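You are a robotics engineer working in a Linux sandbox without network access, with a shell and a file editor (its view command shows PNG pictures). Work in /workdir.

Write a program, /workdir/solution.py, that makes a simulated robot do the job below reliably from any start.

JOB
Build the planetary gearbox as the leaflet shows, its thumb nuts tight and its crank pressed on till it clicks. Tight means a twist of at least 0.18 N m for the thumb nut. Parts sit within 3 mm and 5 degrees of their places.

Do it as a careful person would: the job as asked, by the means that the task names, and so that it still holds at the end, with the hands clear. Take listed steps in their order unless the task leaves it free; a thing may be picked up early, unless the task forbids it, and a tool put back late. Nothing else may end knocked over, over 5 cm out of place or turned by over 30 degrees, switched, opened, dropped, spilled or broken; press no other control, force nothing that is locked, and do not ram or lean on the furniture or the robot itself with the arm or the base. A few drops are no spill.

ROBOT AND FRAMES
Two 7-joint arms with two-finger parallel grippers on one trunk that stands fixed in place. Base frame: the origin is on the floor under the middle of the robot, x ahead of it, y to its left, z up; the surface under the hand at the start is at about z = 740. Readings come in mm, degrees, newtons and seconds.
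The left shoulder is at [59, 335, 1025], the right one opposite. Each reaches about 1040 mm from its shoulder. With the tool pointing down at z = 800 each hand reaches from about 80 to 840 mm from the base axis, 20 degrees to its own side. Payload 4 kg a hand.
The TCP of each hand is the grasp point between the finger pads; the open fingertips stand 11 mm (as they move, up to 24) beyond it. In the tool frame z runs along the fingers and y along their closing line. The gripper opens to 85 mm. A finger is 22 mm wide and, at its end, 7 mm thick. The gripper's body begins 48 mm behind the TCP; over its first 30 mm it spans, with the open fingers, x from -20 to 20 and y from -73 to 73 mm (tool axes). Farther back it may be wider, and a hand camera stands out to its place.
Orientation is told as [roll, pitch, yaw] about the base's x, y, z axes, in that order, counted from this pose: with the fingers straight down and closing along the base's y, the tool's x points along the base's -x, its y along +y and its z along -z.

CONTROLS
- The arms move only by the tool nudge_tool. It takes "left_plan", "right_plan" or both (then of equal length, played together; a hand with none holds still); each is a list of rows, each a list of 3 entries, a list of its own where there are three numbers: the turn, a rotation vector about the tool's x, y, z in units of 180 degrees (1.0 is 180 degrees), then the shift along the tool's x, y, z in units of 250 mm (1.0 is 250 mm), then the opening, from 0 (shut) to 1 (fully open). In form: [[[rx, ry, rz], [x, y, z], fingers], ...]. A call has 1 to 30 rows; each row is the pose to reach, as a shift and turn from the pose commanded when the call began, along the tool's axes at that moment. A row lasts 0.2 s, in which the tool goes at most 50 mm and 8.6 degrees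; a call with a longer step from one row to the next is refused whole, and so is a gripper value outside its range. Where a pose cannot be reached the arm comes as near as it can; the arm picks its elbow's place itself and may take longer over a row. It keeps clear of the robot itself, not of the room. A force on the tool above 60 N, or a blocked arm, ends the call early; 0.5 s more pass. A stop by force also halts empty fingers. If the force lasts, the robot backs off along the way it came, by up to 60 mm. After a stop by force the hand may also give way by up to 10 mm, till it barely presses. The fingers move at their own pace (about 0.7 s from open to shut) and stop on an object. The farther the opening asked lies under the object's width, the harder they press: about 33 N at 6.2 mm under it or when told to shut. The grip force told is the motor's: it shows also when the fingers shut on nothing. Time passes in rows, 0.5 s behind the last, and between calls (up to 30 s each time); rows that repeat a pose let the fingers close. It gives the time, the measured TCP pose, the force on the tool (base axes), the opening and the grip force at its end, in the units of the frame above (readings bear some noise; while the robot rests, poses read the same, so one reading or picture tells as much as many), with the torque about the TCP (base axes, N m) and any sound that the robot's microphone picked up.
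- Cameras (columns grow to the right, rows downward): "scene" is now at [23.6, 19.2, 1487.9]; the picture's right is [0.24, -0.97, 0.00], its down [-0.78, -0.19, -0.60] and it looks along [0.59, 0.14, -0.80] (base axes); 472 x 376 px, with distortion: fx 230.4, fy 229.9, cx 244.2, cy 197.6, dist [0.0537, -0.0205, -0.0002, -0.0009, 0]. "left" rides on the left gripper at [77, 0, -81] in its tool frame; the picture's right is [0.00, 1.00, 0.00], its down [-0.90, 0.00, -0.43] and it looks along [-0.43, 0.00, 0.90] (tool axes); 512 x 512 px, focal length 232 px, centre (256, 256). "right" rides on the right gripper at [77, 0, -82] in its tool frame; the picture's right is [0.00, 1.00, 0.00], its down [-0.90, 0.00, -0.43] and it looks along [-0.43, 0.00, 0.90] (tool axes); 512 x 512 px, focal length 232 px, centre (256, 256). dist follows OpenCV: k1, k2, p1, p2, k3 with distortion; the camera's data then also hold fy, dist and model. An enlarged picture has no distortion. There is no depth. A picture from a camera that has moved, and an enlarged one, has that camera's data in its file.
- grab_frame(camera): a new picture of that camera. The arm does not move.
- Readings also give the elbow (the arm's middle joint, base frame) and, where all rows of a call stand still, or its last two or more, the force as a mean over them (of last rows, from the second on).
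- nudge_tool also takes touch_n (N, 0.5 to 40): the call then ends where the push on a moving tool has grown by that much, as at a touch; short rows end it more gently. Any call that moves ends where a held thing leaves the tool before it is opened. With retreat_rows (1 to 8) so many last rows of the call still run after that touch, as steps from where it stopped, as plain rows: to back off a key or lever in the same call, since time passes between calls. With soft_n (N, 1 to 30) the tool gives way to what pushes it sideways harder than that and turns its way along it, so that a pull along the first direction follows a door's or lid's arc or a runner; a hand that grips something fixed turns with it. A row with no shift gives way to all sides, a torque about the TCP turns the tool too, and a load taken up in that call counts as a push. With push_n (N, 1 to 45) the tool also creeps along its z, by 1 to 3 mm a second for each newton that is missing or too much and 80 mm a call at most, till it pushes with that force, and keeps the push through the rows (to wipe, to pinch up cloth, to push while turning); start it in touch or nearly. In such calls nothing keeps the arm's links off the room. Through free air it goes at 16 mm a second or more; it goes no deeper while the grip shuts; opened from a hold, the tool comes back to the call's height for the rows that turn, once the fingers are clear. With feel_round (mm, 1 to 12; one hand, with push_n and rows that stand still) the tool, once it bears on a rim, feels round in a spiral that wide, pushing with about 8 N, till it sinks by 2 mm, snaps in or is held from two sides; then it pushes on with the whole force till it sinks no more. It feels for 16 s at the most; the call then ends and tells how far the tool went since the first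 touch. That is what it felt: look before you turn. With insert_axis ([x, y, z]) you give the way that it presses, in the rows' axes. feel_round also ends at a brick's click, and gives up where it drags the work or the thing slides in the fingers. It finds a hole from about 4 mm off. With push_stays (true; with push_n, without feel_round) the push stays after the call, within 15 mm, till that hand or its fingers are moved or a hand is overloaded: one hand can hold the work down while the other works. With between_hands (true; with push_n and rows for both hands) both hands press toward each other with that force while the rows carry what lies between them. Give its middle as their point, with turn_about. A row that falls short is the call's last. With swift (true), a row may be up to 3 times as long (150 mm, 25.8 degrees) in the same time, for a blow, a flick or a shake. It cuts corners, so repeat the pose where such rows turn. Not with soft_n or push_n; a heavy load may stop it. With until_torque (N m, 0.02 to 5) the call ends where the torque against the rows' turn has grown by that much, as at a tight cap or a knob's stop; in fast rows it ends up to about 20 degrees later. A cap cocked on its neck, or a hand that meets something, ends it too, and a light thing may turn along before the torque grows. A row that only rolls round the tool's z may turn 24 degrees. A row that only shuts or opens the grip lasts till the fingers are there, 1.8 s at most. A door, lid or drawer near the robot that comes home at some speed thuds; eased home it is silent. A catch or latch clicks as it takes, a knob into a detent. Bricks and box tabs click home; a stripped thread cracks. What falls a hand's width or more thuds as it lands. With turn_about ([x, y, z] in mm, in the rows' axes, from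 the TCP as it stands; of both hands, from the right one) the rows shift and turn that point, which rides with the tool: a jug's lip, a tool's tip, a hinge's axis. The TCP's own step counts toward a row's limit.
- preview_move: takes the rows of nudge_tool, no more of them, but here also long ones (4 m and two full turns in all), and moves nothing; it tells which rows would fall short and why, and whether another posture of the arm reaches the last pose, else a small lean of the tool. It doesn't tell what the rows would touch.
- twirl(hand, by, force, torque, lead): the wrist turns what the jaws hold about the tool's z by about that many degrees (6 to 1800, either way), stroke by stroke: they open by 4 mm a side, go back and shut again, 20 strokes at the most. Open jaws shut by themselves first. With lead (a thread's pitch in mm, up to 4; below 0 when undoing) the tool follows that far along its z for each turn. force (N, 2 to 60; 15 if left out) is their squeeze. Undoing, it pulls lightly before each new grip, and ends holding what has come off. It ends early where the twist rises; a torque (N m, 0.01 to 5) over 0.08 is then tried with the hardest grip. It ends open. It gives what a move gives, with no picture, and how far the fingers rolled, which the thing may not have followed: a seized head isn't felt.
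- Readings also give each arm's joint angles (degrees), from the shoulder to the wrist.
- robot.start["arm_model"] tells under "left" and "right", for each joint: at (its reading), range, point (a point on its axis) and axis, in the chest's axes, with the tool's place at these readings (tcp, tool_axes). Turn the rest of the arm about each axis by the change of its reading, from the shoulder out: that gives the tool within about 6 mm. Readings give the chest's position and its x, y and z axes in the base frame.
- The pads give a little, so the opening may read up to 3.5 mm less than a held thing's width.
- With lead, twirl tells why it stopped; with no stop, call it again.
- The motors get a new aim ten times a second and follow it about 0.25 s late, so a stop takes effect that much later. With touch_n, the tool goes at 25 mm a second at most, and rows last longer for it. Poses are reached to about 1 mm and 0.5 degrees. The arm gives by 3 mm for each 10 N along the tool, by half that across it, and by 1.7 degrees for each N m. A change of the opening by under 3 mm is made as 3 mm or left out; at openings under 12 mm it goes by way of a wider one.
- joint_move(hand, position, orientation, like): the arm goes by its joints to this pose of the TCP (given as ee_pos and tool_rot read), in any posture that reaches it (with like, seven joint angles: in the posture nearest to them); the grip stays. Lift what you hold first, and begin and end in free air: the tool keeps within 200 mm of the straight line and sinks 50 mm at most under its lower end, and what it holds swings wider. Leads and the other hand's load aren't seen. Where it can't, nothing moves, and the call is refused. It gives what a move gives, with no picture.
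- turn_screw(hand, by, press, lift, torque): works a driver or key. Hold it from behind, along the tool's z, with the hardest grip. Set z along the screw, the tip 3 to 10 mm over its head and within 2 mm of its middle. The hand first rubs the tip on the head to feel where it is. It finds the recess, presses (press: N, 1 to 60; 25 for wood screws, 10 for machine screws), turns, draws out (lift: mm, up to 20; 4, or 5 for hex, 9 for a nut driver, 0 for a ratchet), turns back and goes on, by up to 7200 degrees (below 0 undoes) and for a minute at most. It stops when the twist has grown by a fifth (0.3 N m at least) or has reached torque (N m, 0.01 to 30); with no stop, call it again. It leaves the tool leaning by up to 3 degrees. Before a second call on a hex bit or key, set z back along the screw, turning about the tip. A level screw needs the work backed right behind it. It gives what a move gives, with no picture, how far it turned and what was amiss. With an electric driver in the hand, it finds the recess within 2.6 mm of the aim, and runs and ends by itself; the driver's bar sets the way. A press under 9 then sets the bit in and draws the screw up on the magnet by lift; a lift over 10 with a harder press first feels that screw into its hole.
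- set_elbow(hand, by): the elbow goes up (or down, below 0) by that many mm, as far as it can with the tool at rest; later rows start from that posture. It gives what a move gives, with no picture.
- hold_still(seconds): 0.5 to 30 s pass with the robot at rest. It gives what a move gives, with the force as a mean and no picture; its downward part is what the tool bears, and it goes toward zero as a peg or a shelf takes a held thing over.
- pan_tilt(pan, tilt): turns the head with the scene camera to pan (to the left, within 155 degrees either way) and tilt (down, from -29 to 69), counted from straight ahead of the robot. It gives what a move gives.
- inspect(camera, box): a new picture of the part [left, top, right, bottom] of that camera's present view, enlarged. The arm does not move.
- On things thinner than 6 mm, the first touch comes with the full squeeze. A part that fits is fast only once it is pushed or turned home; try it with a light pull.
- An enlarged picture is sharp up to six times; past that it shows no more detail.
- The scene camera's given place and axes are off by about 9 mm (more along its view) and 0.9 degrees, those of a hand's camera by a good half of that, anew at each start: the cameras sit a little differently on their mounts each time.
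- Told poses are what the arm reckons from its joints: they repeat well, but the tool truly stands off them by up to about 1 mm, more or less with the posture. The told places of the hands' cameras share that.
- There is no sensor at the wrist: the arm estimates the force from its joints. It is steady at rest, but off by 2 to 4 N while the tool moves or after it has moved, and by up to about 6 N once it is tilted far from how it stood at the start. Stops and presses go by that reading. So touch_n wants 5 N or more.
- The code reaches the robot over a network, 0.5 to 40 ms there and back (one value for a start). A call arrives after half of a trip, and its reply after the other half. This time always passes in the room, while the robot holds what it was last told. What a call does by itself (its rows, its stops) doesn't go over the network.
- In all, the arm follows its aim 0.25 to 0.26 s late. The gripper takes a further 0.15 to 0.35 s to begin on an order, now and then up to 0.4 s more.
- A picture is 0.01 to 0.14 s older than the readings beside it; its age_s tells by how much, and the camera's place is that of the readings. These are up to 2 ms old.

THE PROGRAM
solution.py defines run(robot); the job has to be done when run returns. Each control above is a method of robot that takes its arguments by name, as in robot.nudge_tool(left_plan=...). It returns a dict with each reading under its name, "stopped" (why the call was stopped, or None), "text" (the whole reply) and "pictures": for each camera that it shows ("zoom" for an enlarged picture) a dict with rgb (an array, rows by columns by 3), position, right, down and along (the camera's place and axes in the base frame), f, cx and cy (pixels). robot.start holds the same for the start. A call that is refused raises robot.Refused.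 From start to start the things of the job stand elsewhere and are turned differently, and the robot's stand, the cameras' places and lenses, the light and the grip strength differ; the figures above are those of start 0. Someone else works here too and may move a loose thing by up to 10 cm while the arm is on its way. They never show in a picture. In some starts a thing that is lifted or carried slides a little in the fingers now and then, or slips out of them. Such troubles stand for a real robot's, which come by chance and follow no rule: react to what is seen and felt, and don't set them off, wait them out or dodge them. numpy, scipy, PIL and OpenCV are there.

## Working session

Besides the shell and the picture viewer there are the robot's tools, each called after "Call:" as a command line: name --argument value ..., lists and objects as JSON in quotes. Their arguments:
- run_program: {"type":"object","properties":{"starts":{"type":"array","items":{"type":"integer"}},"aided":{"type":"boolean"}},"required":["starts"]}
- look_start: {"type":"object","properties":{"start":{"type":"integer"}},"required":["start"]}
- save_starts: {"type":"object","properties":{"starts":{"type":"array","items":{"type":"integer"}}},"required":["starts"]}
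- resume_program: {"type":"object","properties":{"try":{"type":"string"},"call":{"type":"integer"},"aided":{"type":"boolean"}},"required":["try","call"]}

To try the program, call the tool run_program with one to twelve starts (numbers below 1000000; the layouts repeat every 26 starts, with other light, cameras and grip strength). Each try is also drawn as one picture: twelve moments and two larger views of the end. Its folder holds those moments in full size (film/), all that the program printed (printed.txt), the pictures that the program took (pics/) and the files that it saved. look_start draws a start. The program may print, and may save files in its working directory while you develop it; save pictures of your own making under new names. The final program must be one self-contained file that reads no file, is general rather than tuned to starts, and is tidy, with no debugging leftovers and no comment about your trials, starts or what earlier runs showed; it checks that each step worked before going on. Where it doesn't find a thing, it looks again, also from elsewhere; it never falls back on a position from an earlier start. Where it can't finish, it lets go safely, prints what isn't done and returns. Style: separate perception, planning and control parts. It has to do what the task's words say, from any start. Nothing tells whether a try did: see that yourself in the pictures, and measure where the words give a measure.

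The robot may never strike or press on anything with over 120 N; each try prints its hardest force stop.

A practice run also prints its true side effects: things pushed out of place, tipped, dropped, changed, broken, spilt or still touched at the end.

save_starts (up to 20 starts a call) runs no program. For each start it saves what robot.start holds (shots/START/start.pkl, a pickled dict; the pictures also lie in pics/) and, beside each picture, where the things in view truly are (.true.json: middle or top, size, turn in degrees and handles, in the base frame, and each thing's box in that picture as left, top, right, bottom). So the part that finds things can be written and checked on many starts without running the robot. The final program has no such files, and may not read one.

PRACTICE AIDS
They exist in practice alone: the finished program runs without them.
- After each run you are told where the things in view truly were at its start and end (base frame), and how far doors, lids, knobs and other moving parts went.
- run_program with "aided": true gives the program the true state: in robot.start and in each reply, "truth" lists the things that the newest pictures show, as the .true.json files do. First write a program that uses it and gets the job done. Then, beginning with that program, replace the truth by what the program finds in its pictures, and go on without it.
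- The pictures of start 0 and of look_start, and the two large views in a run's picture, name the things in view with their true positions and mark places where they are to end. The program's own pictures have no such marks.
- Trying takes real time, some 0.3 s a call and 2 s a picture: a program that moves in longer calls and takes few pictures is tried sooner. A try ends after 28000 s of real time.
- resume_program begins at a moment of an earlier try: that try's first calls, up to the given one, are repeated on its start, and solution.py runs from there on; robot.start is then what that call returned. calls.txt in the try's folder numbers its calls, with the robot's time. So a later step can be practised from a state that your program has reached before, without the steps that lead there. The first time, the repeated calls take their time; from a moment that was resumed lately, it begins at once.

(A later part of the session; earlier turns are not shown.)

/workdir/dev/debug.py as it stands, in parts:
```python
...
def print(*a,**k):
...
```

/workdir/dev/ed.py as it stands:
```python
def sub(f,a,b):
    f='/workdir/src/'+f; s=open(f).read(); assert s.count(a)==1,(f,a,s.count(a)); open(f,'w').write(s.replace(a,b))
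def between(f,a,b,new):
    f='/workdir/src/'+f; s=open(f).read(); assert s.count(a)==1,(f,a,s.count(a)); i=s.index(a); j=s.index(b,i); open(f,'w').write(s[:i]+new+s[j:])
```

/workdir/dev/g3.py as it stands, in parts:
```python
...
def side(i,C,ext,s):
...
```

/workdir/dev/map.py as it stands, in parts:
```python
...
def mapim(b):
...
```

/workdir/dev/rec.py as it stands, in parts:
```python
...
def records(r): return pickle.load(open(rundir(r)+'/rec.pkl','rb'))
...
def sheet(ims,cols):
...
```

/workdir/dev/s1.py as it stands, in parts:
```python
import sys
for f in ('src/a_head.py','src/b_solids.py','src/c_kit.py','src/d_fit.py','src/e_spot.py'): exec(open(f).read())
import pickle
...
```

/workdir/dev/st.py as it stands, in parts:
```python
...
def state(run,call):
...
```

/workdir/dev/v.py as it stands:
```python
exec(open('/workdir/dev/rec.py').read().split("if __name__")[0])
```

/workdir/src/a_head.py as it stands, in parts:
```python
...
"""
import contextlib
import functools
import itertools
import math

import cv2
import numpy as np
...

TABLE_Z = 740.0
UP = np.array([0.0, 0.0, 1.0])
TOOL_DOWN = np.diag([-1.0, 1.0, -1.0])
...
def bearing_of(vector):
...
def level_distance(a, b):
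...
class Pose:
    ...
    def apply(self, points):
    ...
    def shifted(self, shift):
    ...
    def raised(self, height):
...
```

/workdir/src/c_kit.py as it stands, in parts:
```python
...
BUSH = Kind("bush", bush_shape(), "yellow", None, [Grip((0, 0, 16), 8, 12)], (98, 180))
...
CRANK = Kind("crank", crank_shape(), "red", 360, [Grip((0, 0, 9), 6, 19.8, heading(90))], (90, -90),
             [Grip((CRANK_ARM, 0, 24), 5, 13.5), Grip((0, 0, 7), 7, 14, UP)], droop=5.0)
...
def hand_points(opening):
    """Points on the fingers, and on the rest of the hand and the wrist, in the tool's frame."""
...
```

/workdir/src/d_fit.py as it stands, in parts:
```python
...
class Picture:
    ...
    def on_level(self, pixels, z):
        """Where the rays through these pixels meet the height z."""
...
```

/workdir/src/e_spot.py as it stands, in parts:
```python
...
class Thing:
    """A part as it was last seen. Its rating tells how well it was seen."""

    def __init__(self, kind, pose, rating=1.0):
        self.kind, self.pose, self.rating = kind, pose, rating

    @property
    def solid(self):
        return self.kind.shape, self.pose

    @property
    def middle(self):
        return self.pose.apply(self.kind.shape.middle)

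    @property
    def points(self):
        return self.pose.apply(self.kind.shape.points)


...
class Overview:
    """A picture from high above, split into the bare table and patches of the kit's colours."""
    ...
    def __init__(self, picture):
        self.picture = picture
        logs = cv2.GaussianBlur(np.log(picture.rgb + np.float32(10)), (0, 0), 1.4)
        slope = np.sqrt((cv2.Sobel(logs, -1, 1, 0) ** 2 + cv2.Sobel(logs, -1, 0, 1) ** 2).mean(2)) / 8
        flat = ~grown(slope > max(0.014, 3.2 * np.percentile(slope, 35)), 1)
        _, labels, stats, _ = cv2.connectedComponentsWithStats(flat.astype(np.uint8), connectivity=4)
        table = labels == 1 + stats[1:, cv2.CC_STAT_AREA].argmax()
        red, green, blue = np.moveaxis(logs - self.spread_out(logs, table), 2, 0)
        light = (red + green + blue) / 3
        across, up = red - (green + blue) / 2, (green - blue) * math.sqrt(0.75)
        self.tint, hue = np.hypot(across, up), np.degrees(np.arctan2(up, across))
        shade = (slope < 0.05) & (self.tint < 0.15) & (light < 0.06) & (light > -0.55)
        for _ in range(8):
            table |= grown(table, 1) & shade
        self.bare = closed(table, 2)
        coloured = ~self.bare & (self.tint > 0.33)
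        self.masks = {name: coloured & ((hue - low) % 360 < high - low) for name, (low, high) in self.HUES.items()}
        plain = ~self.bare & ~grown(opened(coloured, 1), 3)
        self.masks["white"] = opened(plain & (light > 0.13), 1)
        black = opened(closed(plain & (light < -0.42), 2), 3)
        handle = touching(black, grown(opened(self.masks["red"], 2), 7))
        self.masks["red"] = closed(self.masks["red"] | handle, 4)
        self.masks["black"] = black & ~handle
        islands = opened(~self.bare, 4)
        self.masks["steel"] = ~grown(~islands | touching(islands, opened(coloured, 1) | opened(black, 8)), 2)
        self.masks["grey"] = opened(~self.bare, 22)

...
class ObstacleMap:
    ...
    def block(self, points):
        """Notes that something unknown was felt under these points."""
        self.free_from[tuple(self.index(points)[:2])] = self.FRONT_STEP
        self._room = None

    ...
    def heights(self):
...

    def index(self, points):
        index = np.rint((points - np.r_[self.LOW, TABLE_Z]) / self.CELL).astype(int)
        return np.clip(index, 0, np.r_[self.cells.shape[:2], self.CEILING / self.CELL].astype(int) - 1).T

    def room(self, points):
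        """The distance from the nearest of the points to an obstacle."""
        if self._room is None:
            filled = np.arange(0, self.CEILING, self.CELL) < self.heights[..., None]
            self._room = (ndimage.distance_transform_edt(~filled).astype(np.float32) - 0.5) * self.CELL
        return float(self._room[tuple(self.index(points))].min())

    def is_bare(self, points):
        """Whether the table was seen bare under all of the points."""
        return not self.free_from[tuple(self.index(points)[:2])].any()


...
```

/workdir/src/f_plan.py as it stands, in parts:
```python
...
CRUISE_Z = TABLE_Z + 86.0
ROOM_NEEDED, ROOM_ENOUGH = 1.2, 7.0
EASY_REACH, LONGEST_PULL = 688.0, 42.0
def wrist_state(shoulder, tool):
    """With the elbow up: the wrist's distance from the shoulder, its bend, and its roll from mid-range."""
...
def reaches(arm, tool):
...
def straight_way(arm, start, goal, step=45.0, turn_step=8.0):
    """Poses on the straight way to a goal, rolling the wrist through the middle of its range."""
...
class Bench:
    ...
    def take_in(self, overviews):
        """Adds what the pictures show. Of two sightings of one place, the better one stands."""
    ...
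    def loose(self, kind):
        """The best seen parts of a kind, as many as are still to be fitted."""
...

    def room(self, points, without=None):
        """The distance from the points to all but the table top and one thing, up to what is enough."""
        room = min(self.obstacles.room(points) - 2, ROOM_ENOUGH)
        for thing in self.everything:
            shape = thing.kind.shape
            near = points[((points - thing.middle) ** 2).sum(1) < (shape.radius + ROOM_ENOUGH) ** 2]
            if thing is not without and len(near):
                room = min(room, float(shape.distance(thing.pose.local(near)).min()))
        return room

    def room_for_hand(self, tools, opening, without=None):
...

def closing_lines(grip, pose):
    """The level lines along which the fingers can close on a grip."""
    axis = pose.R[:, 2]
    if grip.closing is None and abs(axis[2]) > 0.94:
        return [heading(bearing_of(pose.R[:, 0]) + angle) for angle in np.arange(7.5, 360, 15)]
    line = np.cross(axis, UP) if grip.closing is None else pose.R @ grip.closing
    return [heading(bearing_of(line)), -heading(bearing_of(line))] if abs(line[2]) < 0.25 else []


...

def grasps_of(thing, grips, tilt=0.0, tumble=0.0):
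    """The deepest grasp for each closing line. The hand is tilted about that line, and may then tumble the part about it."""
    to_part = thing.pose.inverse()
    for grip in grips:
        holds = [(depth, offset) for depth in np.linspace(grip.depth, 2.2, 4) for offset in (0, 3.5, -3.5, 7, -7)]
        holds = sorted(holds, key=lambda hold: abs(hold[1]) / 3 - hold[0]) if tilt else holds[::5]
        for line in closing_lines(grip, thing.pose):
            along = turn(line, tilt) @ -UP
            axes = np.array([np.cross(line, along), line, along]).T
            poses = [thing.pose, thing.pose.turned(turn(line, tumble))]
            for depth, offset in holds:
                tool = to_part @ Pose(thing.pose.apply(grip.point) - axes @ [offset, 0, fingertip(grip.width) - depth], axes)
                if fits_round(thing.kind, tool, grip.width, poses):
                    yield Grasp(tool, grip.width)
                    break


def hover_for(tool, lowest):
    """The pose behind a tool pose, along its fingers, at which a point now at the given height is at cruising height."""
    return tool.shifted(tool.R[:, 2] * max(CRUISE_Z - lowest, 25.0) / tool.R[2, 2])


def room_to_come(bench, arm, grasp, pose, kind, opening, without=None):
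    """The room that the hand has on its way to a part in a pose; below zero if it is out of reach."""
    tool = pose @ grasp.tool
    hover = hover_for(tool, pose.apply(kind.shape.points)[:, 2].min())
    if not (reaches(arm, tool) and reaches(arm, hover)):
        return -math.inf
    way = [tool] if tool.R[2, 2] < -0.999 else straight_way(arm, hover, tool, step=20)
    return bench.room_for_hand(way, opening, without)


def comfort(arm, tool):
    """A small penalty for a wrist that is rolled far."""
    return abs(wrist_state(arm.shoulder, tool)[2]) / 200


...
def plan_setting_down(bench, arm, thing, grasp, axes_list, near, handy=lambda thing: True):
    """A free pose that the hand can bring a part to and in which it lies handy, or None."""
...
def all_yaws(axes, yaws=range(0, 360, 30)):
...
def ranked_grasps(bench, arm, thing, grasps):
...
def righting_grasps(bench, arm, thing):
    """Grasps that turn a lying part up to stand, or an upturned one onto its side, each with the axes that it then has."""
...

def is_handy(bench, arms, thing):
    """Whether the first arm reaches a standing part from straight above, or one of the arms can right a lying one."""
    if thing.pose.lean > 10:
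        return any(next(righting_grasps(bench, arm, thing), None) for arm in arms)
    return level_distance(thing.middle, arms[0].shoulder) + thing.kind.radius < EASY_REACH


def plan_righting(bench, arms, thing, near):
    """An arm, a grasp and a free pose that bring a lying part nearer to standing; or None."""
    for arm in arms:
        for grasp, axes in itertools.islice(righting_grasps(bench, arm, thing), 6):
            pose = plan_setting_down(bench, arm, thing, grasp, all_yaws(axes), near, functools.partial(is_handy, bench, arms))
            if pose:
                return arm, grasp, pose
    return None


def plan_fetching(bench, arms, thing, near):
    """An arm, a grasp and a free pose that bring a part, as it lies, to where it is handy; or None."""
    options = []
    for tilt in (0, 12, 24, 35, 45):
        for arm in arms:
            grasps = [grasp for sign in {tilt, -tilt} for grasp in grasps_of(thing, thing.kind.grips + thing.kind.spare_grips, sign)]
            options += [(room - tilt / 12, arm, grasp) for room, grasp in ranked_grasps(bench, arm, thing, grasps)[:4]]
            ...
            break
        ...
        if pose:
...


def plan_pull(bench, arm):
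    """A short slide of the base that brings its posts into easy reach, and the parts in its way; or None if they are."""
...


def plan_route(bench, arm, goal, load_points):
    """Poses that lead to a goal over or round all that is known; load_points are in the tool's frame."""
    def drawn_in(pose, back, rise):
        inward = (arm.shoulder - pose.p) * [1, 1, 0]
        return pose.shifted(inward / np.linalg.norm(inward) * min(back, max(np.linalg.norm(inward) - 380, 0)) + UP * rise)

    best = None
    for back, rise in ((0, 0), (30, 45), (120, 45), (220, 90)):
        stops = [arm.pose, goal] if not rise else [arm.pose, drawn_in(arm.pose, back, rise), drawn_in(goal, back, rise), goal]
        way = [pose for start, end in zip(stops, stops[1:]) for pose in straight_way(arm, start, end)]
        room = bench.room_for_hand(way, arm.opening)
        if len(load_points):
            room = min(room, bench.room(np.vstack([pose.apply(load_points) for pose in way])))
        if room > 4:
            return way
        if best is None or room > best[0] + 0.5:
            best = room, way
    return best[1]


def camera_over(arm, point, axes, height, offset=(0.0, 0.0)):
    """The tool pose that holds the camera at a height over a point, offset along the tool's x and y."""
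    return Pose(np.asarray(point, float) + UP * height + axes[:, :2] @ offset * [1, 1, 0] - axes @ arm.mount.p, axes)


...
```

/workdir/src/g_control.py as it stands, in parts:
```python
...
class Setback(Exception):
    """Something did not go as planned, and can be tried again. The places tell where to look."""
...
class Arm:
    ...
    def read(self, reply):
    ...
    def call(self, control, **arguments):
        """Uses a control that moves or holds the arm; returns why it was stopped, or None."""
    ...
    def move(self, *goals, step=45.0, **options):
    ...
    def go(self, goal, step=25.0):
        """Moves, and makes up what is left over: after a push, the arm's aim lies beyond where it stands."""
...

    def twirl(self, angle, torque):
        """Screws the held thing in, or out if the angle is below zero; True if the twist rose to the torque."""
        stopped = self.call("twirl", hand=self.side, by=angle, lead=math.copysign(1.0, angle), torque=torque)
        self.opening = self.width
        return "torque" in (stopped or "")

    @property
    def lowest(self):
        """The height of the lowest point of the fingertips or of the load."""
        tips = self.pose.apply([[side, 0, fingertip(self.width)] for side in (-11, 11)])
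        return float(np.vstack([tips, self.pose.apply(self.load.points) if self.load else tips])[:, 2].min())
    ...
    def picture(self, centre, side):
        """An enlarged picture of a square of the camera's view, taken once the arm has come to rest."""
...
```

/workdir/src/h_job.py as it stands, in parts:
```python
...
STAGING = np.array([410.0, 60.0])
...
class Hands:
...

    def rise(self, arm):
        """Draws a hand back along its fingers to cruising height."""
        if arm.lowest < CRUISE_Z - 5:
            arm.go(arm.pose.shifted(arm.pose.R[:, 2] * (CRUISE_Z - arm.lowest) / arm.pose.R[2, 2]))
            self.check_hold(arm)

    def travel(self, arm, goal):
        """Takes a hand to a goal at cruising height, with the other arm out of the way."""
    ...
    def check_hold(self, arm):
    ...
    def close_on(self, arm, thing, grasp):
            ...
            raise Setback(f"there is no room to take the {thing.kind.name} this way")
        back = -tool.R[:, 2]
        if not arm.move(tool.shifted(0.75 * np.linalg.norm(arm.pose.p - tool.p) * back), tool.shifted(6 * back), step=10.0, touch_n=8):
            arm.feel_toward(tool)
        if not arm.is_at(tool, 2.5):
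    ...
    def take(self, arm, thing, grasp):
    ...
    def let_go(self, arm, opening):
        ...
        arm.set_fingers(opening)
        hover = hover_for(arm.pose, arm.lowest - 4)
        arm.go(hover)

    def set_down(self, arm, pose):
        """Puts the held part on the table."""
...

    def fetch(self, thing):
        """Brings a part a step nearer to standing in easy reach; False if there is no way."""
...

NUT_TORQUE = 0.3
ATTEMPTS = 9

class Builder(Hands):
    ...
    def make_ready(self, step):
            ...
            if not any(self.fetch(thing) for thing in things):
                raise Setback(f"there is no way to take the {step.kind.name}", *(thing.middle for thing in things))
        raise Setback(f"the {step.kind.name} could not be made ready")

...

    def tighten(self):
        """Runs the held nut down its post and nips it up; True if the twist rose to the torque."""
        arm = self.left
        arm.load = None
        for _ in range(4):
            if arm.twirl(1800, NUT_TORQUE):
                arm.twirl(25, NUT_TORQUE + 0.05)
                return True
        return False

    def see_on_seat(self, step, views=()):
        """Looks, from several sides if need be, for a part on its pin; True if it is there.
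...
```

```bash
cd /workdir && cat > /tmp/e1.py <<'E'
exec(open('/workdir/dev/ed.py').read())
sub('a_head.py','import contextlib\n','import contextlib\nimport copy\n')
sub('a_head.py','import math\n','import math\nimport re\n')
sub('a_head.py','TABLE_Z = 740.0\n','TABLE_Z, TABLE_FAR = 740.0, 1000.0\n')
sub('e_spot.py','''        _, labels, stats, _ = cv2.connectedComponentsWithStats(flat.astype(np.uint8), connectivity=4)
        table = labels == 1 + stats[1:, cv2.CC_STAT_AREA].argmax()
''','''        labels = cv2.connectedComponents(flat.astype(np.uint8), connectivity=4)[1]
        short_of_wall = picture.on_level(np.dstack(np.indices(flat.shape)[::-1]), TABLE_Z)[..., 0] < TABLE_FAR
        table = labels == np.bincount(labels[flat & short_of_wall], minlength=1).argmax()
''')
sub('f_plan.py','''    def room(self, points, without=None):
        """The distance from the points to all''','''    def holding_only(self, thing):
        """The bench as it would be with just one loose part on it."""
        bench = copy.copy(self)
        bench.things = [thing]
        return bench

    def room(self, points, without=None):
        """The distance from the points to all''')
between('f_plan.py','def is_handy(','def plan_righting','''def is_handy(bench, arms, thing):
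    """Whether the first arm reaches a standing part from straight above, or one of the arms can right a lying one.

    The crank has but one way to sit, so that the wrist has to be free to take it from either side.
    """
    if thing.pose.lean > 10:
        return any(next(righting_grasps(bench, arm, thing), None) for arm in arms)
    grasps = grasps_of(thing, CRANK.grips) if thing.kind is CRANK else ()
    return level_distance(thing.middle, arms[0].shoulder) + thing.kind.radius < EASY_REACH \\
        and all(comfort(arms[0], thing.pose @ grasp.tool) < 0.68 for grasp in grasps)


''')
between('f_plan.py','def plan_fetching(','def plan_pull','''def fetching_grasps(bench, arms, thing):
    """Arms with grasps that lift a part as it lies, the best first; the hand is tilted no more than need be."""
    options = []
    for tilt in (0, 12, 24, 33, 39, 45):
        for arm in arms:
            grasps = [grasp for sign in {tilt, -tilt} for grasp in grasps_of(thing, thing.kind.grips + thing.kind.spare_grips, sign)]
            options += [(room - tilt / 12, arm, grasp) for room, grasp in ranked_grasps(bench, arm, thing, grasps)[:4]]
        if options and max(option[0] for option in options) > ROOM_ENOUGH - 2 - tilt / 12:
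            break
    return [(arm, grasp) for _, arm, grasp in sorted(options, key=lambda option: -option[0])]


def plan_fetching(bench, arms, thing, near, away_from=None):
    """An arm, a grasp and a free pose that bring a part, as it lies, to where it is handy; or None."""
    def will_do(moved):
        return (away_from is None or level_distance(moved.middle, away_from.middle) > 110) and is_handy(bench, arms, moved)

    for arm, grasp in fetching_grasps(bench, arms, thing):
        pose = plan_setting_down(bench, arm, thing, grasp, all_yaws(thing.pose.R), near, will_do)
        if pose:
            return arm, grasp, pose
    return None


def parts_in_way(bench, arms, thing):
    """The loose parts that keep the hands from a part."""
    for arm, grasp in fetching_grasps(bench.holding_only(thing), arms, thing)[:3]:
        for other in bench.things:
            if other is not thing and room_to_come(bench.holding_only(other), arm, grasp, thing.pose, thing.kind, grasp.opening) < ROOM_NEEDED:
                yield other


''')
between('g_control.py','    def twirl(','    @property\n    def lowest','''    def twirl(self, angle, torque):
        """Screws the held thing in, or out if the angle is below zero; returns the twist (N m) that stopped it, or 0."""
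        stopped = self.call("twirl", hand=self.side, by=angle, lead=math.copysign(1.0, angle), torque=torque) or ""
        self.opening = self.width
        told = re.search(r"(\\d+\\.\\d+) N m", stopped)
        if "nothing" in stopped:
            raise Setback("the fingers found nothing to turn", self.pose.p)
        return float(told[1]) if told else torque if "torque" in stopped else 0.0

''')
between('h_job.py','    def fetch(self','\n\n# =====','''    def carry(self, thing, plan):
        """Follows a plan that moves a loose part; False if there is none."""
        if plan:
            arm, grasp, pose = plan
            self.take(arm, thing, grasp)
            self.set_down(arm, pose)
        return bool(plan)

    def fetch(self, thing):
        """Brings a part a step nearer to standing in easy reach, or clears the way to it; False if neither can be done."""
        bench, arms = self.bench, self.arms
        return thing.pose.lean > 10 and self.carry(thing, plan_righting(bench, arms, thing, STAGING)) \\
            or self.carry(thing, plan_fetching(bench, arms, thing, STAGING)) \\
            or any(self.carry(other, plan_fetching(bench, arms, other, STAGING, thing)) for other in parts_in_way(bench, arms, thing))
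''')
sub('h_job.py','''                raise Setback(f"there is no way to take the {step.kind.name}", *(thing.middle for thing in things))
''','''                sides = [thing.middle + [0, side, 0] for thing in things for side in (0, 60, -60)]
                raise Setback(f"there is no way to take the {step.kind.name}", *sides)
''')
sub('h_job.py','NUT_TORQUE = 0.3\n','NUT_TORQUE, TIGHT_ENOUGH = 0.3, 0.22\n')
between('h_job.py','    def tighten(self','    def see_on_seat','''    def tighten(self):
        """Runs the held nut down its post; True if the twist rose high enough."""
        arm, twist = self.left, 0.0
        arm.load = None
        for _ in range(6):
            twist = arm.twirl(40 if twist else 1800, NUT_TORQUE)
            if twist >= TIGHT_ENOUGH:
                return True
        return False

''')
E
python3 /tmp/e1.py && cat > dev/t_c.py <<'E'
exec(open('/workdir/dev/st.py').read())
b=state('020_start4',207); t=b.bench.loose(BUSH)[0]; B=b.bench
def show(p): print(p and (p[0].side,np.round(wrist_state(p[0].shoulder,t.pose@p[1].tool)),180-(t.pose@p[1].tool).lean,bearing_of((t.pose@p[1].tool).R[:,2]),room_to_come(B,p[0],p[1],t.pose,t.kind,p[1].opening,t),p[2].p))
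t0=time.time(); show(plan_fetching(B,b.arms,t,STAGING)); print([o.kind.name for o in parts_in_way(B,b.arms,t)],time.time()-t0)
d=records('020_start4')[55]; o=Overview(pic(d)); B.take_in([o]); t=B.loose(BUSH)[0]
show(plan_fetching(B,b.arms,t,STAGING)); print([o.kind.name for o in parts_in_way(B,b.arms,t)],time.time()-t0)
exec(open('/workdir/dev/map.py').read().split('\n',1)[1])
im=o.picture.rgb[:,:,::-1].copy(); im[o.bare,1]=200
m=mapim(b); sheet([m,cv2.resize(im,m.shape[1::-1])],2)
E
python3 dev/t_c.py
```

```text
None
[] 1.713526725769043
None
[] 4.21322226524353
```

View /workdir/pics/sheet.png

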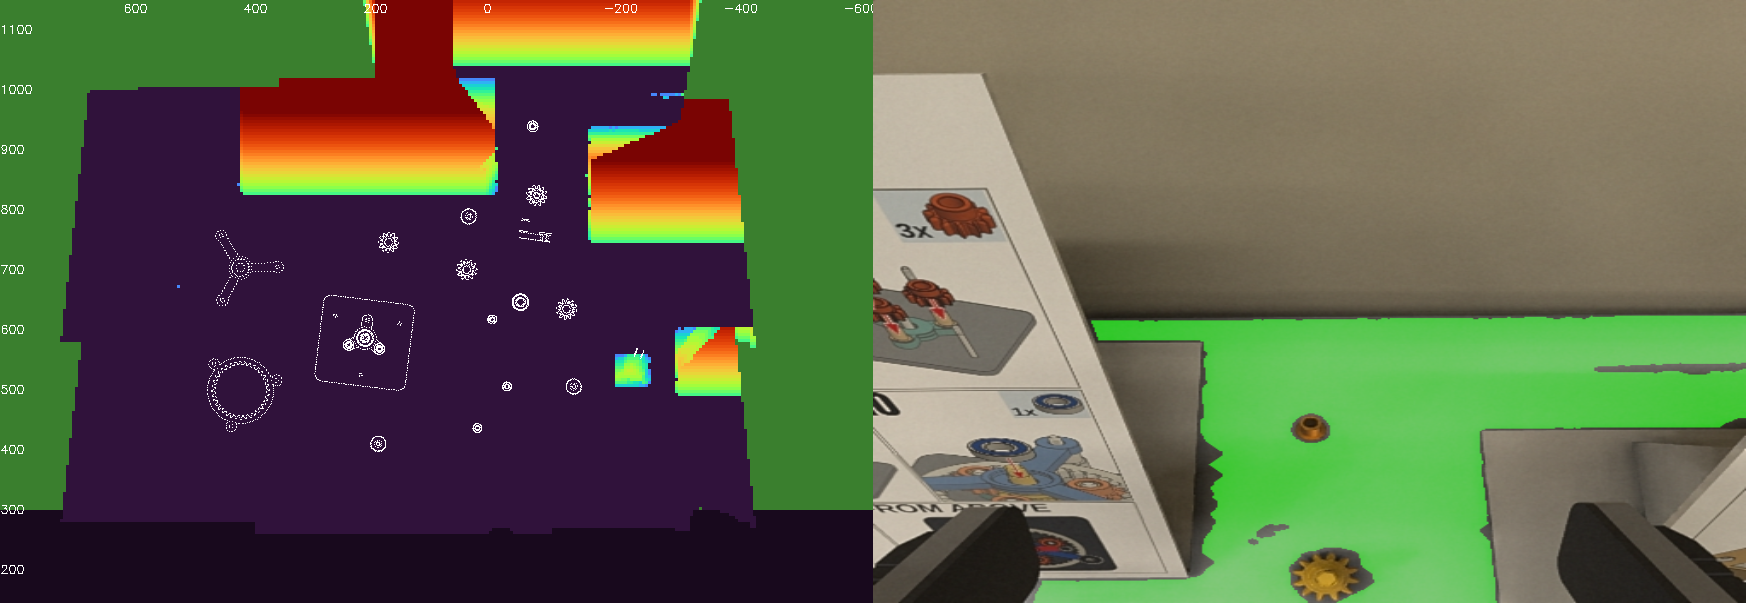

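```bash
cd /workdir && cat > dev/t_e.py <<'E'
exec(open('/workdir/dev/st.py').read())
b=state('020_start4',207); B=b.bench
d=records('020_start4')[55]; o=Overview(pic(d)); B.take_in([o]); t=B.loose(BUSH)[0]; print(t.pose.p,t.pose.yaw)
arm=b.right; M=B.obstacles; M.room(np.zeros((1,3)))
i=int((890-150)/5); print([(int(M.cells[i,j,1]),int(M.heights[i,j])) for j in list(range(90,98))+list(range(121,130))])
for tilt in (33,39,45):
      for gr in grasps_of(t,BUSH.grips,tilt):
        tool=t.pose@gr.tool; hover=hover_for(tool,740)
        ws=wrist_state(arm.shoulder,tool)
        if ws[0]>740: continue
        way=straight_way(arm,hover,tool,step=20)
        f,body=hand_points(round(gr.opening)); loc=np.vstack([f,body]*len(way)); pts=np.vstack([w.apply(np.vstack([f,body])) for w in way])
        k=pts[:,2]<1090; r=M._room[tuple(M.index(pts[k]))]-2; j=r.argmin()
        print(tilt,round(bearing_of(tool.R[:,2])),np.round(ws),reaches(arm,tool),r.min(),loc[k][j],pts[k][j],B.room_for_hand(way,gr.opening,t))
E
python3 dev/t_e.py
```

```text
[942.78 -84.47 740.  ] 0.0
[(-200, 350), (-195, 350), (-190, 200), (-185, 200), (-180, 188), (-175, 0), (-170, 0), (-165, 0), (-45, 0), (-40, 0), (-35, 0), (-30, 0), (-25, 0), (-20, 100), (-15, 100), (-10, 188), (-5, 188)]
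39 -8 [732.  50. -39.] False -4.5 [-19. -66. -55.] [857.87  -6.72 842.3 ] -4.5
39 7 [714.  35. -18.] True -4.5 [-19. -66. -63.] [870.18 -27.46 805.52] -4.5
39 23 [713.  34.  15.] True -4.5 [-19.    50.47 -95.  ] [ 830.24 -185.71  902.05] -4.5
39 37 [730.  48.  39.] False -4.5 [-14.    39.   -38.18] [ 884.75 -178.16  861.04] -4.5
45 -8 [711.  35. -55.] True -4.5 [  3.8  -55.5  -38.18] [878.1  -19.97 833.93] -4.5
45 7 [690.  20. -29.] True -4.5 [ 11.4 -66.  -55. ] [880.13 -26.15 826.62] -4.5
45 23 [689.  20.  25.] True -4.5 [-19.    47.57 -62.  ] [ 829.45 -182.9   871.5 ] -4.5
45 38 [709.  34.  54.] True -4.5 [-14.    27.   -38.18] [ 862.43 -180.15  858.2 ] -4.5
```

```bash
cd /workdir && cat > /tmp/e2.py <<'E'
exec(open('/workdir/dev/ed.py').read())
sub('f_plan.py','def closing_lines(grip, pose):','def closing_lines(grip, pose, spacing):')
sub('f_plan.py','np.arange(7.5, 360, 15)]','np.arange(7.5, 360, spacing)]')
sub('f_plan.py','def grasps_of(thing, grips, tilt=0.0, tumble=0.0):','def grasps_of(thing, grips, tilt=0.0, tumble=0.0, spacing=15.0):')
sub('f_plan.py','closing_lines(grip, thing.pose):','closing_lines(grip, thing.pose, spacing):')
sub('f_plan.py','''    options = []
    for tilt in (0, 12, 24, 33, 39, 45):
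        for arm in arms:
            grasps = [grasp for sign in {tilt, -tilt} for grasp in grasps_of(thing, thing.kind.grips + thing.kind.spare_grips, sign)]
''','''    options, grips = [], thing.kind.grips + thing.kind.spare_grips
    for tilt, spacing in ((0, 15), (12, 15), (24, 7.5), (33, 3.75), (39, 3.75), (45, 3.75)):
        grasps = [grasp for sign in {tilt, -tilt} for grasp in grasps_of(thing, grips, sign, spacing=spacing)]
        for arm in arms:
''')
E
python3 /tmp/e2.py; python3 dev/t_c.py; sed -i 's/grasps_of(t,BUSH.grips,tilt)/grasps_of(t,BUSH.grips,tilt,spacing=3.75)/; s/if ws\[0\]>740/if ws[0]>724 or not 0<bearing_of(tool.R[:,2])<25/' dev/t_e.py; python3 dev/t_e.py
```

```text
None
[] 1.9359805583953857
None
[] 4.84479022026062
[942.78 -84.47 740.  ] 0.0
[(-200, 350), (-195, 350), (-190, 200), (-185, 200), (-180, 188), (-175, 0), (-170, 0), (-165, 0), (-45, 0), (-40, 0), (-35, 0), (-30, 0), (-25, 0), (-20, 100), (-15, 100), (-10, 188), (-5, 188)]
39 4 [717.  37. -25.] True -4.5 [ -3.8 -66.  -55. ] [879.29 -22.49 823.2 ] -4.5
39 7 [714.  35. -18.] True -4.5 [-19. -66. -63.] [870.18 -27.46 805.52] -4.5
39 11 [712.  33. -10.] True 0.5 [-19. -66. -55.] [871.54 -31.35 799.3 ] 0.5
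39 15 [711.  33.  -1.] True -4.5 [-19.  66. -95.] [ 822.01 -185.16  902.05] -4.5
39 19 [712.  33.   7.] True -4.5 [-19.    58.24 -95.  ] [ 826.36 -185.49  902.05] -4.5
39 23 [713.  34.  15.] True -4.5 [-19.    50.47 -95.  ] [ 830.24 -185.71  902.05] -4.5
45 4 [693.  23. -39.] True -4.5 [ -3.8 -66.  -55. ] [873.36 -22.88 815.87] -4.5
45 7 [690.  20. -29.] True -4.5 [ 11.4 -66.  -55. ] [880.13 -26.15 826.62] -4.5
45 11 [688.  18. -16.] True 0.5 [-19.  66. -87.] [ 798.68 -180.42  889.18] -1.3387597799301147
45 15 [687.  18.  -2.] True -4.5 [-19.    58.24 -95.  ] [ 797.79 -183.61  894.84] -4.5
45 19 [687.  18.  12.] True -4.5 [-19.   55.5 -62. ] [ 825.8  -182.79  871.5 ] -4.5
45 23 [689.  20.  25.] True -4.5 [-19.    47.57 -62.  ] [ 829.45 -182.9   871.5 ] -4.5
```

```bash
cd /workdir && cat > /tmp/e3.py <<'E'
exec(open('/workdir/dev/ed.py').read())
between('f_plan.py','def hover_for(','def comfort','''def hover_for(tool, lowest):
    """The pose over a tool pose at which a point now at the given height is at cruising height."""
    return tool.raised(max(CRUISE_Z - lowest, 25.0))


def room_to_come(bench, arm, grasp, pose, kind, opening, without=None):
    """The room that the hand has on its way down to a part in a pose; below zero if it is out of reach."""
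    tool = pose @ grasp.tool
    if not (reaches(arm, tool) and reaches(arm, hover_for(tool, pose.apply(kind.shape.points)[:, 2].min()))):
        return -math.inf
    return bench.room_for_hand([tool], opening, without)


''')
between('f_plan.py','def plan_route(','def camera_over','''def plan_route(bench, arm, goal, load_points):
    """Poses that lead to a goal over or round all that is known; load_points are in the tool's frame."""
    def drawn_in(pose, back, rise, sideways):
        inward = (arm.shoulder - pose.p) * [1, sideways, 0]
        spare = max(level_distance(pose.p, arm.shoulder) - 380, 0)
        return pose.shifted(inward / np.linalg.norm(inward) * min(back, spare) + UP * rise)

    best = None
    for detour in (None, (30, 45, 1), (120, 45, 1), (120, 45, 0), (220, 90, 1), (220, 90, 0)):
        stops = [arm.pose, drawn_in(arm.pose, *detour), drawn_in(goal, *detour), goal] if detour else [arm.pose, goal]
        way = [pose for start, end in zip(stops, stops[1:]) for pose in straight_way(arm, start, end)]
        room = bench.room_for_hand(way, arm.opening)
        if len(load_points):
            room = min(room, bench.room(np.vstack([pose.apply(load_points) for pose in way])))
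        if room > 4:
            return way
        if best is None or room > best[0] + 0.5:
            best = room, way
    return best[1]


''')
sub('e_spot.py','''        return float(self._room[tuple(self.index(points))].min())
''','''        places = (points - np.r_[self.LOW, TABLE_Z]).T / self.CELL
        return float(ndimage.map_coordinates(self._room, places, order=1, mode="nearest").min())
''')
between('e_spot.py','    def index(self','    def room(self','''    def index(self, points):
        return tuple(np.clip(np.rint((points[:, :2] - self.LOW) / self.CELL).astype(int), 0, np.subtract(self.seen.shape, 1)).T)

''')
sub('e_spot.py','self.free_from[tuple(self.index(points)[:2])] = self.FRONT_STEP','self.free_from[self.index(points)] = self.FRONT_STEP')
sub('e_spot.py','self.free_from[tuple(self.index(points)[:2])].any()','self.free_from[self.index(points)].any()')
between('h_job.py','    def rise(self','    def travel','''    def rise(self, arm):
        """Lifts a hand to cruising height."""
        if arm.lowest < CRUISE_Z - 5:
            arm.go(arm.pose.raised(CRUISE_Z - arm.lowest))
            self.check_hold(arm)

''')
sub('h_job.py','''        back = -tool.R[:, 2]
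        if not arm.move(tool.shifted(0.75 * np.linalg.norm(arm.pose.p - tool.p) * back), tool.shifted(6 * back), step=10.0, touch_n=8):
''','''        if not arm.move(tool.raised(0.75 * (arm.pose.p[2] - tool.p[2])), tool.raised(6), step=10.0, touch_n=8):
''')
sub('h_job.py','''        back = -tool.R[:, 2]
        if not arm.move(tool.shifted(60 * back).raised(8), tool.raised(8), step=10.0, touch_n=8):
''','''        if not arm.move(tool.raised(68), tool.raised(8), step=10.0, touch_n=8):
''')
sub('h_job.py','''        hover = hover_for(arm.pose, arm.lowest - 4)
        arm.go(hover)
''','''        arm.go(hover_for(arm.pose, arm.lowest - 4))
''')
E
python3 /tmp/e3.py; cat >> dev/t_c.py <<'E'
p=plan_fetching(B,b.arms,t,STAGING)
if p:
    arm,g,pose=p; arm.opening=g.opening; hv=hover_for(t.pose@g.tool,740)
    for start,goal in ((arm.pose,hv),(arm.rest,hv),(hv,hover_for(pose@g.tool,740))):
        arm.pose=start; way=plan_route(B,arm,goal,[]); print(len(way),B.room_for_hand(way,arm.opening),all(reaches(arm,w) for w in way))
E
python3 dev/t_c.py
```

```text
None
[] 1.3668785095214844
('right', array([711.,  33.,  -1.]), 39.0, 14.999999999999973, 3.483706474304199, array([410.,  80., 740.]))
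[] 3.502528667449951
21 4.921757221221924 True
21 4.921757221221924 True
18 7.0 True
```

```bash
cd /workdir && python3 dev/sum.py 020_start3 | grep crank | cut -c1-150 | head -3; python3 dev/build.py debug 020_start4 207
```

```text
crank @682: Tl38 D Tr D. Tl D. Tl D h(0.56 0.6). Tl D h(0.58 0.7). <the crank could not be made ready>
crank @763: Tl D. Tl D h(0.54 0.6). Tl D h(0.58 0.1). Tl D. Tl D. <the crank could not be made ready>
crank @838: Tl D. Tl D. Tl D h(0.57 0.9). Tl D h(0.58 0.5). Tl D. <the crank could not be made ready>
```

Call:
resume_program --try "020_start4" --call 207

```text
start 4: the program ran to its end; ended at 1861 s after 508 calls; force stops 0; side effects: none; picture: runs/021_start4/film.png
truly, at the start (base frame, mm): gearbox base middle [582.0, 195.0, 772.0], turned 83.0 degrees; large bearing middle [650.0, -64.0, 744.0], turned 35.0 degrees; large bearing middle [568.0, -45.0, 744.0], turned 57.0 degrees; planet carrier middle [640.0, 539.0, 758.0], turned -75.0 degrees; brass bush middle [567.0, 13.0, 751.0], turned -83.0 degrees; planet gear middle [749.0, 156.0, 750.0], turned -123.0 degrees; brass bush middle [781.0, 225.0, 751.0], turned 156.0 degrees; planet gear middle [638.0, -141.0, 750.0], turned 172.0 degrees; brass bush middle [943.0, -84.0, 751.0], turned 135.0 degrees; planet gear middle [704.0, 25.0, 750.0], turned 33.0 degrees; sun gear middle [829.0, -91.0, 764.0], turned 138.0 degrees; ring gear middle [495.0, 404.0, 754.0], turned 76.0 degrees; spacer middle [621.0, -17.0, 746.0], turned -131.0 degrees; spacer middle [509.0, -42.0, 746.0], turned 162.0 degrees; spacer middle [440.0, 7.0, 746.0], turned 89.0 degrees; top bridge middle [707.0, 387.0, 744.0], turned -179.0 degrees
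truly, at the end (base frame, mm): gearbox base middle [583.0, 195.0, 772.0], turned 82.0 degrees; large bearing middle [591.0, 194.0, 797.0], turned 58.0 degrees; large bearing middle [591.0, 195.0, 754.0], turned 82.0 degrees; planet carrier middle [588.0, 202.0, 769.0], turned -158.0 degrees; brass bush middle [580.0, 223.0, 774.0], turned 0.0 degrees; planet gear middle [579.0, 222.0, 775.0], turned 159.0 degrees; brass bush middle [573.0, 171.0, 774.0], turned 158.0 degrees; planet gear middle [620.0, 190.0, 775.0], turned -142.0 degrees; brass bush middle [620.0, 191.0, 774.0], turned -81.0 degrees; planet gear middle [573.0, 171.0, 775.0], turned 127.0 degrees; sun gear middle [591.0, 194.0, 787.0], turned -158.0 degrees; ring gear middle [583.0, 195.0, 763.0], turned 83.0 degrees; spacer middle [629.0, 243.0, 783.0], turned -109.0 degrees; spacer middle [615.0, 137.0, 783.0], turned -176.0 degrees; spacer middle [529.0, 203.0, 783.0], turned 111.0 degrees; top bridge middle [576.0, 196.0, 793.0], turned 82.0 degrees
bush 3: there is no way to take the bush
The gearbox is built.
```

```bash
cd /workdir && python3 dev/sum.py 021; python3 dev/build.py debug 020_start3 682
```

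```text
== 021_start4
bush 3 @207: <there is no way to take the bush>
bush 3 @220: Tr39 D h(0.96 2.8). Tl LT0.4 on(0.69 -1.0)
planet 1 @262: Tl12 D Tl LT0.3 on(0.81 0.8)
planet 2 @298: Tr12 D. Tl LT-0.2 on(0.78 0.4)
planet 3 @339: Tr D. Tl h(0.81 1.4) LT0.8 on(0.77 0.2)
sun @382: Tr24 D. Tl LT-0.1 on(0.67 0.6)
ring @424: Tl LT0.1 on(0.72 -0.0)
spacer 1 @445: Tl h(0.92 1.4) LT0.6 on(0.89 0.7)
spacer 2 @467: Tl LT-1.0 on(0.85 -1.1)
spacer 3 @488: Tl LT0.5 on(0.85 -0.8)
bridge @509: Tl LT0.6 on(0.86 0.1)
upper bearing @532: Tl LT2.5 on(0.88 -0.4)
nut 1 @555: Tl LT5.8 930 720 502! on(0.85 -0.8)
nut 2 @579: Tl LT6.0 910 720 553! on(0.81 -0.4)
nut 3 @604: Tl24 D. Tl LT6.3 920 900 360! on(0.84 0.1)
crank @642: Tr12 D. Tl45 D h(0.79 1.9). Tl LT-0.1 on(0.63 0.9) SNAP <!! The gearbox is built.>
```

View /workdir/runs/021_start4/film.png

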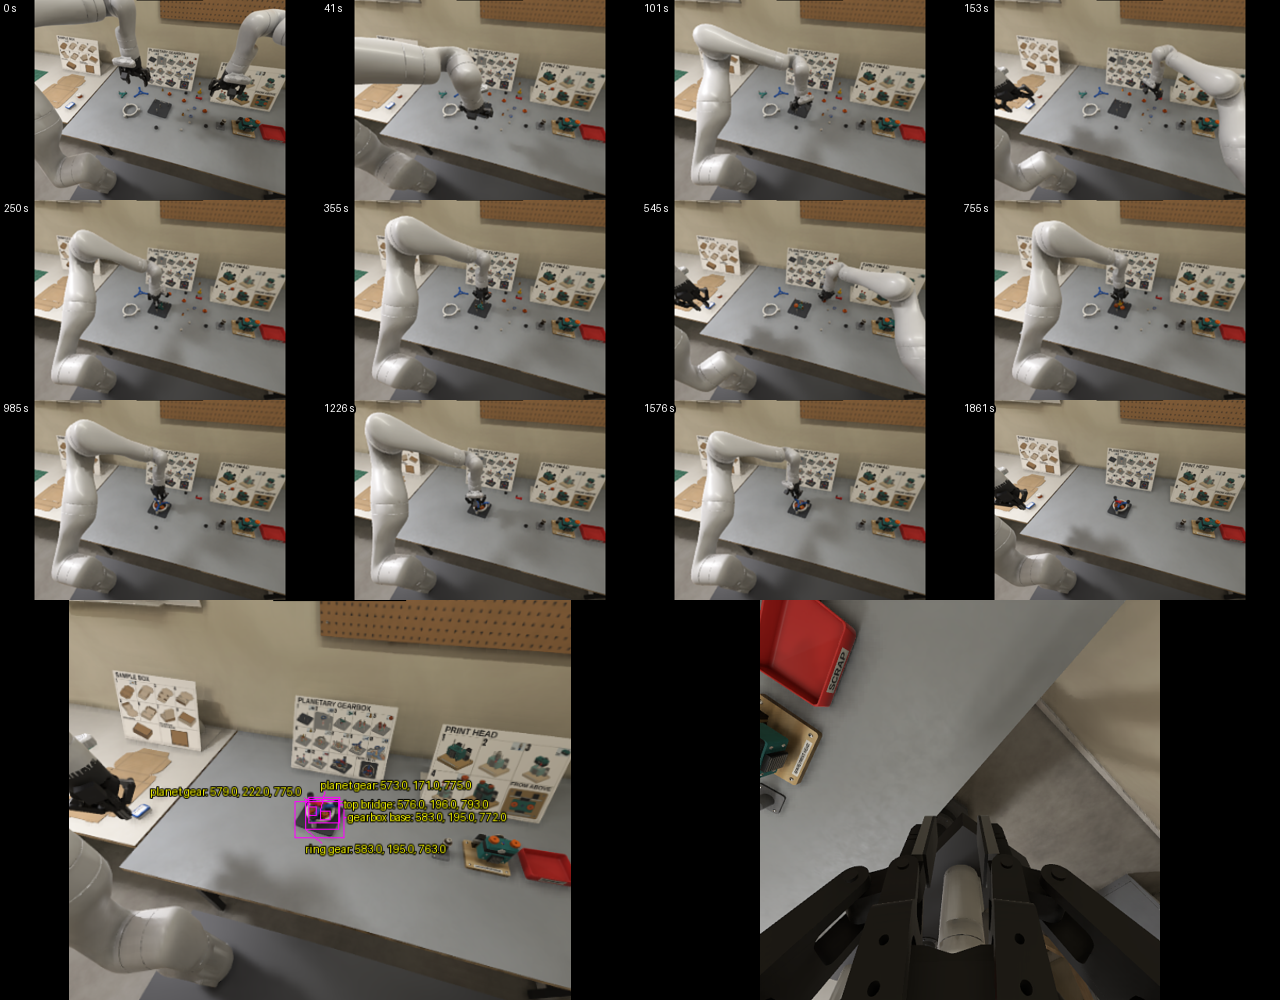

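Call:
resume_program --try "020_start3" --call 682

```text
start 3: the program ran to its end; ended at 1949 s after 56 calls; force stops 0; side effects: none; picture: runs/022_start3/film.png
truly, at the start (base frame, mm): gearbox base middle [583.0, 155.0, 772.0], turned 173.0 degrees; large bearing middle [846.0, -72.0, 744.0], turned -132.0 degrees; large bearing middle [707.0, 227.0, 744.0], turned -4.0 degrees; planet carrier middle [784.0, 530.0, 758.0], turned -95.0 degrees; brass bush middle [698.0, -274.0, 751.0], turned -19.0 degrees; planet gear middle [684.0, 32.0, 750.0], turned 120.0 degrees; brass bush middle [748.0, -196.0, 751.0], turned 53.0 degrees; planet gear middle [413.0, 158.0, 750.0], turned -14.0 degrees; brass bush middle [759.0, -112.0, 751.0], turned 171.0 degrees; planet gear middle [510.0, -192.0, 750.0], turned -99.0 degrees; sun gear middle [780.0, 182.0, 764.0], turned -148.0 degrees; ring gear middle [550.0, 377.0, 754.0], turned 72.0 degrees; spacer middle [694.0, -88.0, 746.0], turned -50.0 degrees; spacer middle [517.0, -120.0, 746.0], turned 169.0 degrees; spacer middle [630.0, -78.0, 746.0], turned 42.0 degrees; top bridge middle [714.0, 382.0, 744.0], turned -83.0 degrees
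truly, at the end (base frame, mm): gearbox base middle [582.0, 155.0, 772.0], turned 173.0 degrees; large bearing middle [582.0, 163.0, 797.0], turned -51.0 degrees; large bearing middle [583.0, 163.0, 754.0], turned -11.0 degrees; planet carrier middle [584.0, 170.0, 769.0], turned 171.0 degrees; brass bush middle [587.0, 193.0, 774.0], turned -25.0 degrees; planet gear middle [606.0, 145.0, 775.0], turned 129.0 degrees; brass bush middle [606.0, 144.0, 774.0], turned 11.0 degrees; planet gear middle [555.0, 152.0, 775.0], turned 9.0 degrees; brass bush middle [555.0, 152.0, 774.0], turned -137.0 degrees; planet gear middle [587.0, 193.0, 775.0], turned -81.0 degrees; sun gear middle [583.0, 163.0, 787.0], turned 171.0 degrees; ring gear middle [576.0, 168.0, 763.0], turned 53.0 degrees; spacer middle [534.0, 201.0, 783.0], turned 5.0 degrees; spacer middle [575.0, 102.0, 783.0], turned 177.0 degrees; spacer middle [640.0, 187.0, 783.0], turned 64.0 degrees; top bridge middle [597.0, 169.0, 793.0], turned -68.0 degrees
The gearbox is built.
```

```bash
cd /workdir && python3 dev/sum.py 022 | cut -c1-200; grep -n -i "slipped\|thud\|left the tool" runs/*/log.txt | cut -c1-260; for r in 019 020; do python3 dev/sum.py $r | grep "==\|<\| h(" | cut -c1-170 | awk '!s[$0]++' | grep -v "no way\|made ready"; done
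```

```text
== 022_start3
crank @682: Tl45 D. Tl h(0.59 0.6) LT0.8 on(0.69 1.4) SNAP <!! The gearbox is built.>
runs/020_start5/log.txt:286:     > nudge_tool {} {'stopped': 'stopped in row 8 (right hand): the held thing left the tool; the commanded pose is now the measured one', 'clock': 927.4, 'heard': 'thud', 'stopped in row 8 (right hand)': 'the held thing left the t
runs/020_start5/log.txt:287:     stop stopped in row 8 (right hand): the held thing left the tool [409.9  40.  850.5] [-0.9, -0.9, -1.1] w 0.0 {'heard': 'thud'}
runs/020_start5/log.txt:288:!! upper bearing: the bearing slipped out of the fingers
== 019_start1
carrier @86: Tl <the fingers missed the carrier>
carrier @95: Tl LT0.6 h(0.77 1.3) on(0.61 -0.2)
upper bearing @452: Tr12 D Tl LF2.5 LF2.5 <the bearing does not go onto its seat> D
upper bearing @509: Tl LF2.5 LF2.4 <the bearing does not go onto its seat> D
upper bearing @548: Tl LF2.6 LF2.6 <the bearing does not go onto its seat> D.
upper bearing @585: Tl LF2.4 LF2.6 <the bearing does not go onto its seat> D
upper bearing @623: Tl. LF3.5 LF2.4 <the bearing does not go onto its seat> D.
upper bearing @660: Tl. LF3.1 LF2.4 <the bearing does not go onto its seat> D.
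crank @777: Tr <the left arm fell short of its goal>
== 019_start11
bush 2 @115: Tl12 D. Tl LT-0.5 h(0.90 2.8) h(0.85 2.4) <the bush has slid in the fingers> D.
planet 2 @223: Tr D Tl LT0.8 on(0.29 1.0) <the planet gear is not on its seat>
planet 2 @305: Tr D Tl..... LF18.9..... LF19.7 <the planet gear does not go onto its seat> D.
planet 2 @412: Tl <the gearbox is not where it was> D
planet 2 @475: Tl.. FR... LF19.6.. FR... LF20.0 <the planet gear does not go onto its seat> D
planet 2 @563: Tl.. FR. FR.. LF19.9..... LF18.7 <the planet gear does not go onto its seat> D
planet 2 @650: Tl..... LF19.5.. FR. FR. FR. FR LF20.3 <the planet gear does not go onto its seat> D
planet 2 @741: Tl.. FR... LF19.3..... LF19.2 <the planet gear does not go onto its seat> D.
planet 2 @825: Tl.. FR... LF19.2 h(0.85 1.4) <the gearbox is not where it was> D.
planet 2 @897: Tl <the gearbox is not where it was> <the gearbox is not where it was. Not done: planet gear 2, planet gear 3, sun gear, ring g D.
== 019_start2
planet 3 @228: Tr24 <the fingers missed the planet gear>
crank @548: Tr D h(0.66 1.3) Tl45 D. Tl h(0.57 0.3) LT1.1 on(0.62 1.4). SNAP <!! The gearbox is built.>
== 019_start6
bridge @363: Tl h(0.80 2.2) <the bridge has slid in the fingers> D
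crank @491: Tl45 D. Tl LT0.4 on(0.65 0.6) SNAP <!! The gearbox is built.>
== 020_start0
carrier @107: Tl h(0.81 1.8) <the carrier has slid in the fingers> D
carrier @126: Tl h(0.72 1.6). LT-0.1 on(0.61 -0.5)
crank @587: Tr12 D. Tl45 D h(0.73 1.5) Tl LT0.3 h(0.56 0.3) on(0.57 0.8) SNAP <!! The gearbox is built.>
== 020_start3
sun @404: Tl12 D h(0.71 1.2). Tl LT0.1 on(0.71 -0.0)
bridge @541: Tl h(0.81 1.4) LT1.0 on(0.83 -0.3)
upper bearing @564: Tr24 D Tl h(0.94 2.0) LT3.1 on(0.92 -0.1)
== 020_start4
bush 1 @136: Tl <the fingers missed the bush>
bush 2 @170: Tl12 D Tl h(0.87 1.3) LT-0.5 on(0.73 0.2)
== 020_start5
planet 2 @257: Tl <the fingers missed the planet gear>
spacer 1 @381: Tl h(0.92 1.3) LT-0.7 on(0.93 -1.2)
upper bearing @487: Tr D THUD <the bearing slipped out of the fingers>
crank @651: Tr D Tr45 D h(0.53 1.4) Tl LT-0.2 on(0.57 0.4) SNAP <!! The gearbox is built.>
== 020_start7
bush 3 @172: Tr D h(0.86 1.2). Tl LT0.8 on(0.80 0.2)
sun @319: Tr12 D h(0.77 1.4). Tl.... LT1.6 on(0.67 -0.1)
crank @650: Tr D Tl38 D. Tl LT-0.2 on(0.64 0.5). SNAP <!! The gearbox is built.>
== 020_start8
bush 1 @142: Tr <the fingers missed the bush>
nut 1 @611: Tr D. Tl LT5.9 910 720 500! 150! <the gearbox is not where it was> on(0.88 -0.5)
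nut 2 @662: Tl24 D h(0.88 1.3). Tl LT6.5 890 900 398! 25 on(0.85 -0.4)
crank @748: Tr45 D. Tl LT0.5 on(0.63 0.5) SNAP <!! The gearbox is built.>
```

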